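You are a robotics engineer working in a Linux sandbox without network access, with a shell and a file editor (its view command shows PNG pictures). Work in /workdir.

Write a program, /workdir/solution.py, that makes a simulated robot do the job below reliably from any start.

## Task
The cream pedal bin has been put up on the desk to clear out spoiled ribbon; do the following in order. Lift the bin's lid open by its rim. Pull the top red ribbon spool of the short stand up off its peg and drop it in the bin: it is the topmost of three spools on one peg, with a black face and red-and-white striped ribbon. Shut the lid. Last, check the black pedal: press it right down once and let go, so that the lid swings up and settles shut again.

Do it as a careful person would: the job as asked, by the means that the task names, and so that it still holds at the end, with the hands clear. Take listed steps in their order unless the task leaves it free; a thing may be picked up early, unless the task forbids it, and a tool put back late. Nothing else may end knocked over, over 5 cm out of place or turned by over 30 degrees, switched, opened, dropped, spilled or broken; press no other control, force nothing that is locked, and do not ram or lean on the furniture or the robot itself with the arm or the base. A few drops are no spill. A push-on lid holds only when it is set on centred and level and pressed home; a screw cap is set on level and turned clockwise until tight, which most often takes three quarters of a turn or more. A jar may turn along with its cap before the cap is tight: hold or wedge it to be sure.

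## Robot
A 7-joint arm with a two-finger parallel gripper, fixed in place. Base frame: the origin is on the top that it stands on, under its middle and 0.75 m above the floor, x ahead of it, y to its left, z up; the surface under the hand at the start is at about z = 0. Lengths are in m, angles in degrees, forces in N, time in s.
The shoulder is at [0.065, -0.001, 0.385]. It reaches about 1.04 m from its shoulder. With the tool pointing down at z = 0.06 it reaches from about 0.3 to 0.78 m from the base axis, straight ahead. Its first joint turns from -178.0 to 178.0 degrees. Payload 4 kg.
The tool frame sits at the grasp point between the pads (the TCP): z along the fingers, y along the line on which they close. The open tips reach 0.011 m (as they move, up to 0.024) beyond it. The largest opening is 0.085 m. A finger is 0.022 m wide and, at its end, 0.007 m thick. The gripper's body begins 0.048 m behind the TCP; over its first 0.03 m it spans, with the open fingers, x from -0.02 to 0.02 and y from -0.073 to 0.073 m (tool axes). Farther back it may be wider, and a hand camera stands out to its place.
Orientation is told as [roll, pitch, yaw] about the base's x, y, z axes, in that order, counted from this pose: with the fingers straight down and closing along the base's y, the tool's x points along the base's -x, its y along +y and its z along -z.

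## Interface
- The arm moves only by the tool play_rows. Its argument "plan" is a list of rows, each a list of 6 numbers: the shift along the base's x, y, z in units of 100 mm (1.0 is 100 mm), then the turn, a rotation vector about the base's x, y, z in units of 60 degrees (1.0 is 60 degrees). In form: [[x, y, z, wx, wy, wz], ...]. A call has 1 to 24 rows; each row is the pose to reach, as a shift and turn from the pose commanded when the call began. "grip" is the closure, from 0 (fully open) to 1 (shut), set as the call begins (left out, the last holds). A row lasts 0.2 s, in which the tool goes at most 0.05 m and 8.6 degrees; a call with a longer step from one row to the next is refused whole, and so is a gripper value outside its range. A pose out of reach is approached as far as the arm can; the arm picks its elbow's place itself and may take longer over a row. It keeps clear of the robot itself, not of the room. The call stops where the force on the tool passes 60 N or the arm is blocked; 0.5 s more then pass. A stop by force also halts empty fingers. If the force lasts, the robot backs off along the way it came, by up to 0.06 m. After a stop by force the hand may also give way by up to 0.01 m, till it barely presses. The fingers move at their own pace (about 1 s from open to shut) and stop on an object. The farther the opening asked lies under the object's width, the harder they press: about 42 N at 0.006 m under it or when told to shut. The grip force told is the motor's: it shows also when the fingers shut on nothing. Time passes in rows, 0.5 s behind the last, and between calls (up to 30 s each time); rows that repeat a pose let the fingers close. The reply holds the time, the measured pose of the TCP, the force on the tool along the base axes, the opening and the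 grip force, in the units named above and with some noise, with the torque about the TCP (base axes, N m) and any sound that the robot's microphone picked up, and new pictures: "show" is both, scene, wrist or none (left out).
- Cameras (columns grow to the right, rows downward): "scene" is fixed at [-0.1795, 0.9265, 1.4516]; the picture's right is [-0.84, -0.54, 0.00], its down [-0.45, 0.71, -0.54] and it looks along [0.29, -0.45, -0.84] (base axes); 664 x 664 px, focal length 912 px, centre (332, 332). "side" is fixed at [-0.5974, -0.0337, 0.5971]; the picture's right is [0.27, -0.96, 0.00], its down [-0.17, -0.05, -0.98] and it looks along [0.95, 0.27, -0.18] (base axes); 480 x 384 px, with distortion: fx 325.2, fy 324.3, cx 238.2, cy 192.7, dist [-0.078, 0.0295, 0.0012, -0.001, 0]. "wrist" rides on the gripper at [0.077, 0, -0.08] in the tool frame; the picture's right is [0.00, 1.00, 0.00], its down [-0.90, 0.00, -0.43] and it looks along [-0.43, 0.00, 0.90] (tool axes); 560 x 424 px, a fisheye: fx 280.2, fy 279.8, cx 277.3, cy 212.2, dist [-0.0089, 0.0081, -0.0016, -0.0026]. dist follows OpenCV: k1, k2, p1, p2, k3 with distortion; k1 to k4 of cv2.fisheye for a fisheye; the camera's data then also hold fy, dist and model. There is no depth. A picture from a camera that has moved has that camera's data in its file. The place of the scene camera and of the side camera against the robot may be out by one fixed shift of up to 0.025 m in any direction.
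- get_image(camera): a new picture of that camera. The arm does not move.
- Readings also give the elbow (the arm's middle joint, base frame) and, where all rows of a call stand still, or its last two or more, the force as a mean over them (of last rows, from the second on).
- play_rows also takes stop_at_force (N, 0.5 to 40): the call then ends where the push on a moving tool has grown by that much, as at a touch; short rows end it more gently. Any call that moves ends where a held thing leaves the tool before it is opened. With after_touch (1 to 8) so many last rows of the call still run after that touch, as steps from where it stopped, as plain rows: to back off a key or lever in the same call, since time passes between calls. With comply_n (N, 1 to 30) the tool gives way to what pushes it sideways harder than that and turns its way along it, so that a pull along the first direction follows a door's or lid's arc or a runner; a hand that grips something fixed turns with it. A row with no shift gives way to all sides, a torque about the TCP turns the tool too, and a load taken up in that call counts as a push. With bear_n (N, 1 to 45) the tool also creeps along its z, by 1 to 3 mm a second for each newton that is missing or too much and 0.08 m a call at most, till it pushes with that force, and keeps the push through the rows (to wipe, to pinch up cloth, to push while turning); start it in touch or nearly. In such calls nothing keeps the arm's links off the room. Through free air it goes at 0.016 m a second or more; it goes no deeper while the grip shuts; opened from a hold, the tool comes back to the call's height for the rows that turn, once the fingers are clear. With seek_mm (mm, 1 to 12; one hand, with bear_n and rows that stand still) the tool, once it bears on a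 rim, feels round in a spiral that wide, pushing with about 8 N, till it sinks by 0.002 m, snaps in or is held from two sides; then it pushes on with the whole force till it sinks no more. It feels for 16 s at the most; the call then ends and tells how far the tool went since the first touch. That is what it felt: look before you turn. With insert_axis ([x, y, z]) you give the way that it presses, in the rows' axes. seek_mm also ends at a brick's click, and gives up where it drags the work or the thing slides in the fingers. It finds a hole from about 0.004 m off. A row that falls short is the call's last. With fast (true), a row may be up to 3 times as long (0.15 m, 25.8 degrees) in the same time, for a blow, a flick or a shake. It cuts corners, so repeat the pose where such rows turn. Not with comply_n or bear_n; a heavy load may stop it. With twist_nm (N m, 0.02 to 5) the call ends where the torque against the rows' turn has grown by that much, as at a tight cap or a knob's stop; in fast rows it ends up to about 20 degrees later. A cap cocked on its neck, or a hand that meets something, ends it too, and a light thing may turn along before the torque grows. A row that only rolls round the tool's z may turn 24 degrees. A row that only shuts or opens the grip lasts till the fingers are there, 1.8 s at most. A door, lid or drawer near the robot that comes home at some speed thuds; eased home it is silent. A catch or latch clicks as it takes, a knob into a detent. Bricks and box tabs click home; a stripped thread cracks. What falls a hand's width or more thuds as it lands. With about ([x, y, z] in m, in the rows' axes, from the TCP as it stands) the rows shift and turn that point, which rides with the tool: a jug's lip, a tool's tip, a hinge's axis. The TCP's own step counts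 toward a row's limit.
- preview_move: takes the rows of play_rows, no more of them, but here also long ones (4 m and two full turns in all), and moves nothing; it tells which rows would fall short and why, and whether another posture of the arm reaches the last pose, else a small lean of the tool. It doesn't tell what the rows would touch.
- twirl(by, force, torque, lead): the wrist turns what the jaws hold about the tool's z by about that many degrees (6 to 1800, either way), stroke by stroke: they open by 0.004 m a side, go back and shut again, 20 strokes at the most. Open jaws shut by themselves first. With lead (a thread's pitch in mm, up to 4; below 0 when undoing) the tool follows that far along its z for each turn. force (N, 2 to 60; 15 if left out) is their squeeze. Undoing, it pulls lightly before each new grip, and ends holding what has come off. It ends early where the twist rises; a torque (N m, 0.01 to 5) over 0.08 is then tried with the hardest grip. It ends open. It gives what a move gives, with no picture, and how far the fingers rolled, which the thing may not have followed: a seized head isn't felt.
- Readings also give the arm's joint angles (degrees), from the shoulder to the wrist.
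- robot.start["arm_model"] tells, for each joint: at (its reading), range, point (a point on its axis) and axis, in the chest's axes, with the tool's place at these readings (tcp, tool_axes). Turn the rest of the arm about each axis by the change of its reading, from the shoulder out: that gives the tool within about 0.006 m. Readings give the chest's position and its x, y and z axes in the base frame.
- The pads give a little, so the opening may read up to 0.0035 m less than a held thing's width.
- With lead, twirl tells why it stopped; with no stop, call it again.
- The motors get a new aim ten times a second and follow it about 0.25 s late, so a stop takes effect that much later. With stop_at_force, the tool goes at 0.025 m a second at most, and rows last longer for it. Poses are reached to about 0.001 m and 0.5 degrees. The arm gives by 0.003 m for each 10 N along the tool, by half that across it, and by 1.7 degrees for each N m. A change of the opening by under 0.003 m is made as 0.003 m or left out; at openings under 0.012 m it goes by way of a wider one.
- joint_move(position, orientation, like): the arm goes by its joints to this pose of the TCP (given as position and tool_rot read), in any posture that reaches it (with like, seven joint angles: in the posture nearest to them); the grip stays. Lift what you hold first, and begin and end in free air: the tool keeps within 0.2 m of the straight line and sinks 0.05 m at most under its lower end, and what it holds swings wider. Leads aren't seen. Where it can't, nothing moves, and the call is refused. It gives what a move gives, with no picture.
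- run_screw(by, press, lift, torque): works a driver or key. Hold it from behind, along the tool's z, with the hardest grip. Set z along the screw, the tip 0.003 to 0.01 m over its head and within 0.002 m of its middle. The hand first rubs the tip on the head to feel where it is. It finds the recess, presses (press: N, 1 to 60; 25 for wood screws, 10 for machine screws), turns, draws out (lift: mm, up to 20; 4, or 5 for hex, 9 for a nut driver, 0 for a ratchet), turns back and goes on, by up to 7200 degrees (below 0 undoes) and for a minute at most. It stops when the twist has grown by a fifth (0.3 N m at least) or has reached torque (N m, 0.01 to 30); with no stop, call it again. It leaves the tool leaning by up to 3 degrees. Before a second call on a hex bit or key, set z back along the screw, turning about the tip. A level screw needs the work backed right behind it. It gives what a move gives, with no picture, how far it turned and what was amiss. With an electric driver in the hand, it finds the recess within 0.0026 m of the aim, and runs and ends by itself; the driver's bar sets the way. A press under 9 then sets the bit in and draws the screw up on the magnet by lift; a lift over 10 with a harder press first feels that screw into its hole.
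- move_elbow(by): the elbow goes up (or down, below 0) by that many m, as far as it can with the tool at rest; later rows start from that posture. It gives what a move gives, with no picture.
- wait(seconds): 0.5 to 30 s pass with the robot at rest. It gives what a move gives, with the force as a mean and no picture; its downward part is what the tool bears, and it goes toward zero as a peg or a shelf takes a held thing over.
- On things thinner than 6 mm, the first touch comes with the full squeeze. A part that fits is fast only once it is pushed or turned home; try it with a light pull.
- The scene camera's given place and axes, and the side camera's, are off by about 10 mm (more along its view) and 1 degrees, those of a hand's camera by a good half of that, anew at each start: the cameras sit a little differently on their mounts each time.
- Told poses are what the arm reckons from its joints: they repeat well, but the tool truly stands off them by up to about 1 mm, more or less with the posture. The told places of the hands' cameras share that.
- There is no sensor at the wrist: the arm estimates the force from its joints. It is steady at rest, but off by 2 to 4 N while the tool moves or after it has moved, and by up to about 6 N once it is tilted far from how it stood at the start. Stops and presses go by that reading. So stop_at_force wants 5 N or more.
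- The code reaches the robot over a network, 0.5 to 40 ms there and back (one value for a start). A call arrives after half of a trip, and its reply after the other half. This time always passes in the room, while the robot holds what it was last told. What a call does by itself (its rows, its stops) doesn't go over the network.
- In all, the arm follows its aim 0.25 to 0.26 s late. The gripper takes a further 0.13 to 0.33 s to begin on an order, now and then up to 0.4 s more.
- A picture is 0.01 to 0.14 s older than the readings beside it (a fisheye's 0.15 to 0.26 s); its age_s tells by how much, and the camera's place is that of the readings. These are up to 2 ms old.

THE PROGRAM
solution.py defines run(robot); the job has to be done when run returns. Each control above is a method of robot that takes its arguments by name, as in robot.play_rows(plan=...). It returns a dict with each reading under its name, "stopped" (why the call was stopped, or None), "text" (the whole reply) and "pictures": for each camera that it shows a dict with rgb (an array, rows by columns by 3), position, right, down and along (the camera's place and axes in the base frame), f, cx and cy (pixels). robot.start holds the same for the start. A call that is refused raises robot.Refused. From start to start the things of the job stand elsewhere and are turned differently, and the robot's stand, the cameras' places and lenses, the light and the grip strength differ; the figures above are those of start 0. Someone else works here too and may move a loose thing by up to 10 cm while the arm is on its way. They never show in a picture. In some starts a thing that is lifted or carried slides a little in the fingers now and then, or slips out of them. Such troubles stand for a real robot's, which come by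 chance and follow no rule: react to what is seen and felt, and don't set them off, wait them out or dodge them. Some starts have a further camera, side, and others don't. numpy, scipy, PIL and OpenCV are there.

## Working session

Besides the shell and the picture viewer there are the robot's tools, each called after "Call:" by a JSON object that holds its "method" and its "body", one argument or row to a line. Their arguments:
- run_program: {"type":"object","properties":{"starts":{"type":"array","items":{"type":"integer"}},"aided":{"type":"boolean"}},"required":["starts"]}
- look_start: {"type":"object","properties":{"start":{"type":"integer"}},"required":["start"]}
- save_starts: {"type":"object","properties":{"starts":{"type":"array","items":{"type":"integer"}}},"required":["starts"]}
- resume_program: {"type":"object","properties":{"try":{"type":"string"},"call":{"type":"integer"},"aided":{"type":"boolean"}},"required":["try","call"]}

Start 0 reads:
time: 0.0
position: [0.3713, 0.0254, 0.4887]
tool_rot: [0.2, -0.2, -0.2]
ft_force: [0.0, 0.0, 0.0]
moment: [0.0, 0.0, 0.0]
finger_gap: 0.0851
grasp_force: 0.0
joint angles: [76.9, 30.9, 117.1, 93.3, -28.0, 100.7, -141.9]
elbow: [0.1241, 0.212, 0.7429]
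chest position: [0.0001, 0.0001, 0.3849]
chest axes: [[1.0, 0.0, 0.0], [0.0, 1.0, 0.0], [0.0, 0.0, 1.0]]
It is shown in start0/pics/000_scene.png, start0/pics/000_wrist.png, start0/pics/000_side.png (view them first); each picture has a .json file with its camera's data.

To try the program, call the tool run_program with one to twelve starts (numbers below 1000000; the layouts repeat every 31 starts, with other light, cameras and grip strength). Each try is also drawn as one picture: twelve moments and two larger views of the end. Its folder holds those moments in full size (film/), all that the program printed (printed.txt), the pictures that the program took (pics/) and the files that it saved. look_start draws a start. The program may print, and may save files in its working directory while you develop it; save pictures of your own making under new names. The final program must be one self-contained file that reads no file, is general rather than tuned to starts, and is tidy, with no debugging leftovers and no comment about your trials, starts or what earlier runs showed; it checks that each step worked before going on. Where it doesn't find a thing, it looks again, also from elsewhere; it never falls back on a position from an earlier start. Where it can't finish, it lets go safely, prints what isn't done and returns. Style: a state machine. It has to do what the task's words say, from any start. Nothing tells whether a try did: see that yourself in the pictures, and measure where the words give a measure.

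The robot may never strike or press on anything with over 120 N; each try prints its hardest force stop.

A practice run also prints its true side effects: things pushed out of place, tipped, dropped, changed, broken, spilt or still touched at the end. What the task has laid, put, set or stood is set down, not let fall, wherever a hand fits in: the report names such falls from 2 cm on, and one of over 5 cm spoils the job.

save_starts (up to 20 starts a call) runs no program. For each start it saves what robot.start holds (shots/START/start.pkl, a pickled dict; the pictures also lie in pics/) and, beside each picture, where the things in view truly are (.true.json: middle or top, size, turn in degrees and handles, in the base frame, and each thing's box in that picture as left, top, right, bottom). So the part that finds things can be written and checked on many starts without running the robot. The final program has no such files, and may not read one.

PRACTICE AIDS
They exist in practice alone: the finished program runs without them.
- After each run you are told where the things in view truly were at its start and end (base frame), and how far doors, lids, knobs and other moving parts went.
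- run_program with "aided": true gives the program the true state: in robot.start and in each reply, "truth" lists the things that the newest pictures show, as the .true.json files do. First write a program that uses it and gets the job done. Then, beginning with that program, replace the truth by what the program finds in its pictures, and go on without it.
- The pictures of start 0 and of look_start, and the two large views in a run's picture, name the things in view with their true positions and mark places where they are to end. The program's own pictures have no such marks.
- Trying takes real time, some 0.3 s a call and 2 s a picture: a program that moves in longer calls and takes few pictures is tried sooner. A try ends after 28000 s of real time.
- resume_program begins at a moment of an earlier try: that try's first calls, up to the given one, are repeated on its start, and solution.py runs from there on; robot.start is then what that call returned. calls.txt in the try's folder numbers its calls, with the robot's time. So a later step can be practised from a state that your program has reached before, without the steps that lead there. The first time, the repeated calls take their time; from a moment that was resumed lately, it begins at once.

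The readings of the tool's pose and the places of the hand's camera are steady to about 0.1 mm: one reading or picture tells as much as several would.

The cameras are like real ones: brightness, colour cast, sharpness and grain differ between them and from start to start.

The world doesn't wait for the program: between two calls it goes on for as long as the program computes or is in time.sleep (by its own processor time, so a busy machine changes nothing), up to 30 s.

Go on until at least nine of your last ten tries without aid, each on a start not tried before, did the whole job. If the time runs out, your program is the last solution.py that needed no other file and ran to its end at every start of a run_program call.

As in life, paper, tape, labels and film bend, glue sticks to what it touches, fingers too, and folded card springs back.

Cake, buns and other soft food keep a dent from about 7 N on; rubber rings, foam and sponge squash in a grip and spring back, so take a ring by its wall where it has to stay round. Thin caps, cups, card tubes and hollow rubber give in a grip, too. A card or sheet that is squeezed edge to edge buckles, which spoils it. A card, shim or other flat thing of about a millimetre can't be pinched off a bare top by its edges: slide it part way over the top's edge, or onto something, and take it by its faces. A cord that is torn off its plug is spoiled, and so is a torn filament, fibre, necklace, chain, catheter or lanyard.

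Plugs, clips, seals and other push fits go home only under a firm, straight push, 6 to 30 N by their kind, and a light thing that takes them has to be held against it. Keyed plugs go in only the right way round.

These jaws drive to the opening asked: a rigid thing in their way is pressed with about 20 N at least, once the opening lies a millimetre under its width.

```bash
cd /workdir; ls -laR . | head -50; cat start0/pics/*.json; nproc; free -g; python3 -V; pip list 2>/dev/null
```

```text
.:
total 16
drwxr-xr-x  4 agent agent 4096 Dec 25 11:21 .
drwxr-xr-x 22 root  root  4096 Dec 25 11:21 ..
drwxr-xr-x  2 agent agent 4096 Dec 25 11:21 pics
drwxr-xr-x  3 agent agent 4096 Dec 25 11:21 start0

./pics:
total 8
drwxr-xr-x 2 agent agent 4096 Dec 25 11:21 .
drwxr-xr-x 4 agent agent 4096 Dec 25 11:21 ..

./start0:
total 12
drwxr-xr-x 3 agent agent 4096 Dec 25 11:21 .
drwxr-xr-x 4 agent agent 4096 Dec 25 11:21 ..
drwxr-xr-x 2 agent agent 4096 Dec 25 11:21 pics

./start0/pics:
total 1408
drwxr-xr-x 2 agent agent   4096 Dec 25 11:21 .
drwxr-xr-x 3 agent agent   4096 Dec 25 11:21 ..
-rw-r--r-- 1 agent agent    196 Jan  1  1970 000_scene.json
-rw-r--r-- 1 agent agent 700615 Jan  1  1970 000_scene.png
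-rw-r--r-- 1 agent agent    277 Jan  1  1970 000_side.json
-rw-r--r-- 1 agent agent 322008 Jan  1  1970 000_side.png
-rw-r--r-- 1 agent agent    271 Jan  1  1970 000_wrist.json
-rw-r--r-- 1 agent agent 390394 Jan  1  1970 000_wrist.png
{"position": [-0.1795, 0.9265, 1.4516], "right": [-0.8417, -0.54, 0.0], "down": [-0.4549, 0.709, -0.5389], "along": [0.291, -0.4536, -0.8424], "f": 912.2, "cx": 332.0, "cy": 332.0, "age_s": 0.032}{"position": [-0.5974, -0.0337, 0.5971], "right": [0.2722, -0.9622, 0.0], "down": [-0.1718, -0.0486, -0.9839], "along": [0.9468, 0.2678, -0.1785], "f": 325.2, "cx": 238.2, "cy": 192.7, "fy": 324.3, "dist": [-0.078, 0.0295, 0.0012, -0.001, 0], "model": "radial", "age_s": 0.033}{"position": [0.294, 0.0261, 0.569], "right": [0.0047, 1.0, 0.0031], "down": [0.9015, -0.0055, 0.4327], "along": [0.4327, 0.0007, -0.9015], "f": 280.2, "cx": 277.3, "cy": 212.2, "fy": 279.8, "dist": [-0.0089, 0.0081, -0.0016, -0.0026], "model": "fisheye", "age_s": 0.199}2
               total        used        free      shared  buff/cache   available
Mem:               3           0           3           0           0           3
Swap:              0           0           0
Python 3.13.15
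```

View /workdir/start0/pics/000_scene.png

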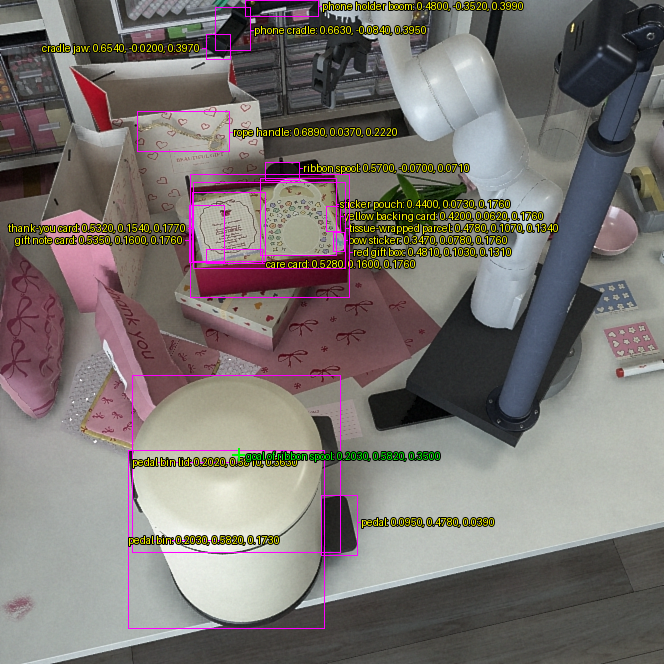

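View /workdir/start0/pics/000_wrist.png

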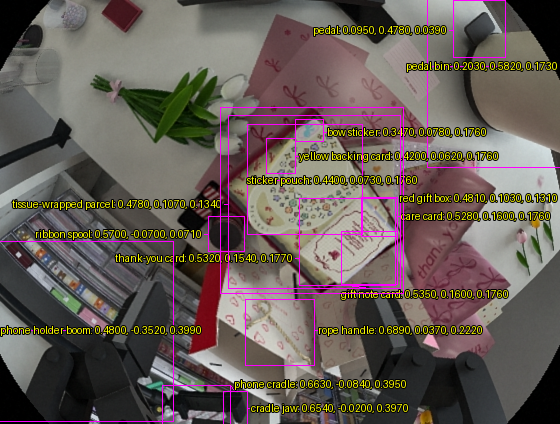

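View /workdir/start0/pics/000_side.png

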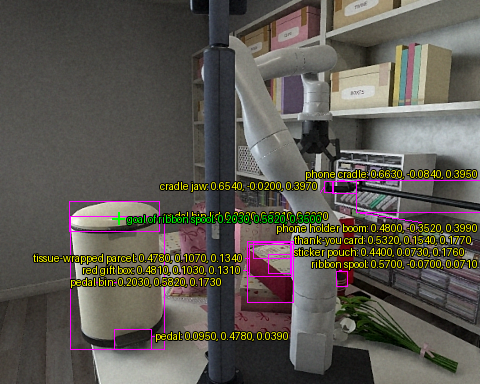

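Call:
{"method": "save_starts", "body": {
  "starts": [0,1,2,3,4,5,6,7,8,9,10,11,12,13,14,15,16,17,18,19]
}}

```text
shots/0: start.pkl, pics/000_scene.true.json, pics/000_wrist.true.json, pics/000_side.true.json
shots/1: start.pkl, pics/000_scene.true.json, pics/000_wrist.true.json, pics/000_side.true.json
shots/2: start.pkl, pics/000_scene.true.json, pics/000_wrist.true.json, pics/000_side.true.json
shots/3: start.pkl, pics/000_scene.true.json, pics/000_wrist.true.json, pics/000_side.true.json
shots/4: start.pkl, pics/000_scene.true.json, pics/000_wrist.true.json, pics/000_side.true.json
shots/5: start.pkl, pics/000_scene.true.json, pics/000_wrist.true.json, pics/000_side.true.json
shots/6: start.pkl, pics/000_scene.true.json, pics/000_wrist.true.json, pics/000_side.true.json
shots/7: start.pkl, pics/000_scene.true.json, pics/000_wrist.true.json, pics/000_side.true.json
shots/8: start.pkl, pics/000_scene.true.json, pics/000_wrist.true.json, pics/000_side.true.json
shots/9: start.pkl, pics/000_scene.true.json, pics/000_wrist.true.json, pics/000_side.true.json
shots/10: start.pkl, pics/000_scene.true.json, pics/000_wrist.true.json, pics/000_side.true.json
shots/11: start.pkl, pics/000_scene.true.json, pics/000_wrist.true.json, pics/000_side.true.json
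shots/12: start.pkl, pics/000_scene.true.json, pics/000_wrist.true.json, pics/000_side.true.json
shots/13: start.pkl, pics/000_scene.true.json, pics/000_wrist.true.json, pics/000_side.true.json
shots/14: start.pkl, pics/000_scene.true.json, pics/000_wrist.true.json, pics/000_side.true.json
shots/15: start.pkl, pics/000_scene.true.json, pics/000_wrist.true.json, pics/000_side.true.json
shots/16: start.pkl, pics/000_scene.true.json, pics/000_wrist.true.json, pics/000_side.true.json
shots/17: start.pkl, pics/000_scene.true.json, pics/000_wrist.true.json, pics/000_side.true.json
shots/18: start.pkl, pics/000_scene.true.json, pics/000_wrist.true.json, pics/000_side.true.json
shots/19: start.pkl, pics/000_scene.true.json, pics/000_wrist.true.json, pics/000_side.true.json
```

```bash
cd /workdir; ls -R shots/0; cat shots/0/pics/000_scene.true.json; echo; python3 -c "
import pickle
d=pickle.load(open('shots/0/start.pkl','rb'))
for k,v in d.items():
    if k=='pictures':
        for c,p in v.items(): print(c,{a:(b if a!='rgb' else b.shape) for a,b in p.items()})
    else: print(k,':',v)
"; python3 -c "
import numpy,scipy,cv2,PIL; print(numpy.__version__,scipy.__version__,cv2.__version__,PIL.__version__)
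import matplotlib"
```

```text
shots/0:
pics
start.pkl

shots/0/pics:
000_scene.json
000_scene.png
000_scene.true.json
000_side.json
000_side.png
000_side.true.json
000_wrist.json
000_wrist.png
000_wrist.true.json
{"time_s": 0.0, "things": [{"name": "pedal bin lid", "centre": [0.202, 0.581, 0.363], "handles": [[0.104, 0.487, 0.351]], "moves": "turns", "axis": [-0.69, 0.72, 0.0], "pivot": [0.293, 0.669, 0.349], "now": -0.0, "shut_open": [0.0, 94.0], "box": [132, 375, 340, 552]}, {"name": "ribbon spool", "centre": [0.57, -0.07, 0.071], "size": [0.068, 0.068, 0.025], "yaw": -135.0, "tilt": 0, "foot_top_z": [0.059, 0.084], "box": [265, 162, 299, 180]}, {"name": "pedal bin", "centre": [0.203, 0.582, 0.173], "size": [0.25, 0.25, 0.345], "yaw": -46.0, "tilt": 0, "foot_top_z": [0.0, 0.345], "box": [128, 450, 324, 628]}, {"name": "pedal", "centre": [0.095, 0.478, 0.039], "handles": [[0.093, 0.476, 0.044]], "moves": "turns", "axis": [0.69, -0.72, 0.0], "pivot": [0.271, 0.648, 0.036], "now": -0.0, "shut_open": [0.0, 6.0], "box": [321, 495, 357, 555]}, {"name": "cradle jaw", "centre": [0.654, -0.02, 0.397], "moves": "slides", "axis": [-0.13, 0.99, 0.0], "now": -0.0, "shut_open": [0.0, 0.022], "box": [206, 34, 230, 59]}, {"name": "bow sticker", "centre": [0.347, 0.078, 0.176], "size": [0.024, 0.041, 0.001], "yaw": -135.0, "tilt": 0, "foot_top_z": [0.175, 0.176], "box": [333, 232, 344, 251]}, {"name": "yellow backing card", "centre": [0.42, 0.062, 0.176], "size": [0.1, 0.088, 0.001], "yaw": -135.0, "tilt": 0, "foot_top_z": [0.175, 0.176], "box": [326, 206, 340, 231]}, {"name": "sticker pouch", "centre": [0.44, 0.073, 0.176], "size": [0.13, 0.189, 0.001], "yaw": -135.0, "tilt": 0, "foot_top_z": [0.175, 0.177], "box": [260, 178, 336, 255]}, {"name": "phone cradle", "centre": [0.663, -0.084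, 0.395], "moves": "turns", "axis": [0.13, -0.99, 0.0], "pivot": [0.668, -0.131, 0.399], "now": 17.0, "shut_open": [-90.0, 90.0], "box": [215, 7, 250, 50]}, {"name": "thank-you card", "centre": [0.532, 0.154, 0.177], "size": [0.112, 0.141, 0.001], "yaw": -135.0, "tilt": 0, "foot_top_z": [0.177, 0.177], "box": [192, 192, 265, 261]}, {"name": "care card", "centre": [0.528, 0.16, 0.176], "size": [0.106, 0.135, 0.001], "yaw": -135.0, "tilt": 0, "foot_top_z": [0.175, 0.176], "box": [206, 249, 262, 263]}, {"name": "gift note card", "centre": [0.535, 0.16, 0.176], "size": [0.111, 0.139, 0.001], "yaw": -135.0, "tilt": 0, "foot_top_z": [0.176, 0.177], "box": [189, 205, 224, 262]}, {"name": "tissue-wrapped parcel", "centre": [0.478, 0.107, 0.134], "size": [0.262, 0.172, 0.083], "yaw": -140.0, "tilt": 0, "foot_top_z": [0.092, 0.175], "box": [193, 182, 345, 268]}, {"name": "red gift box", "centre": [0.481, 0.103, 0.131], "size": [0.27, 0.19, 0.086], "yaw": -140.0, "tilt": 0, "foot_top_z": [0.088, 0.174], "box": [190, 174, 349, 297]}, {"name": "phone holder boom", "centre": [0.48, -0.352, 0.399], "handles": [[0.603, -0.207, 0.399]], "moves": "turns", "axis": [0.0, 0.0, 1.0], "pivot": [0.346, -0.509, 0.399], "now": 0.0, "shut_open": [0.0, 75.0], "box": [245, 0, 318, 16]}, {"name": "rope handle", "centre": [0.689, 0.037, 0.222], "moves": "turns", "axis": [0.73, 0.69, -0.03], "pivot": [0.767, 0.101, 0.25], "now": -0.0, "shut_open": [0.0, 178.0], "box": [137, 111, 229, 151]}]}
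stopped : None
text : time: 0.0
position: [0.3713, 0.0254, 0.4887]
tool_rot: [0.2, -0.2, -0.2]
ft_force: [0.0, 0.0, 0.0]
moment: [0.0, 0.0, 0.0]
finger_gap: 0.0851
grasp_force: 0.0
joint angles: [76.9, 30.9, 117.1, 93.3, -28.0, 100.7, -141.9]
elbow: [0.1241, 0.212, 0.7429]
chest position: [0.0001, 0.0001, 0.3849]
chest axes: [[1.0, 0.0, 0.0], [0.0, 1.0, 0.0], [0.0, 0.0, 1.0]]
time : 0.0
position : [0.3713, 0.0254, 0.4887]
tool_rot : [0.2, -0.2, -0.2]
ft_force : [0.0, 0.0, 0.0]
moment : [0.0, 0.0, 0.0]
finger_gap : 0.0851
grasp_force : 0.0
joint angles : [76.9, 30.9, 117.1, 93.3, -28.0, 100.7, -141.9]
elbow : [0.1241, 0.212, 0.7429]
chest position : [0.0001, 0.0001, 0.3849]
chest axes : [[1.0, 0.0, 0.0], [0.0, 1.0, 0.0], [0.0, 0.0, 1.0]]
scene {'position': array([-0.1795,  0.9265,  1.4516]), 'right': array([-0.8417, -0.54  ,  0.    ]), 'down': array([-0.4549,  0.709 , -0.5389]), 'along': array([ 0.291 , -0.4536, -0.8424]), 'f': 912.2, 'cx': 332.0, 'cy': 332.0, 'age_s': 0.032, 'rgb': (664, 664, 3)}
wrist {'position': array([0.294 , 0.0261, 0.569 ]), 'right': array([0.0047, 1.    , 0.0031]), 'down': array([ 0.9015, -0.0055,  0.4327]), 'along': array([ 4.327e-01,  7.000e-04, -9.015e-01]), 'f': 280.2, 'cx': 277.3, 'cy': 212.2, 'fy': 279.8, 'dist': array([-0.0089,  0.0081, -0.0016, -0.0026]), 'model': 'fisheye', 'age_s': 0.199, 'rgb': (424, 560, 3)}
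side {'position': array([-0.5974, -0.0337,  0.5971]), 'right': array([ 0.2722, -0.9622,  0.    ]), 'down': array([-0.1718, -0.0486, -0.9839]), 'along': array([ 0.9468,  0.2678, -0.1785]), 'f': 325.2, 'cx': 238.2, 'cy': 192.7, 'fy': 324.3, 'dist': array([-0.078 ,  0.0295,  0.0012, -0.001 ,  0.    ]), 'model': 'radial', 'age_s': 0.033, 'rgb': (384, 480, 3)}
arm_model : {'at': [76.95, 30.86, 117.14, 93.26, -27.96, 100.65, -141.88], 'range': [[-175.0, 175.0], [-126.0, 126.0], [-175.0, 175.0], [2.0, 145.0], [-175.0, 175.0], [-117.0, 117.0], [-175.0, 175.0]], 'point': [[0.06, 0.0, -0.1283], [0.0652, -0.0012, 0.0], [0.0958, 0.1025, 0.1806], [0.1241, 0.2117, 0.3583], [0.2887, 0.0887, 0.3939], [0.3704, 0.0242, 0.4135], [0.371, 0.0249, 0.246]], 'axis': [[0.0, 0.0, 1.0], [-0.9742, 0.2258, 0.0], [-0.1158, -0.4997, -0.8584], [0.6169, 0.6411, -0.4565], [-0.7706, 0.6099, -0.1848], [0.6199, 0.7847, 0.0048], [-0.0029, -0.0038, 1.0]], 'slides': [False, False, False, False, False, False, False], 'tcp': [0.3714, 0.0255, 0.104], 'tool_axes': [[-1.0, 0.0032, -0.0029], [0.0032, 1.0, 0.0038], [0.0029, 0.0038, -1.0]]}
2.3.5 1.16.1 4.12.0 12.3.0Traceback (most recent call last):
  File "<string>", line 3, in <module>
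    import matplotlib
ModuleNotFoundError: No module named 'matplotlib'
```

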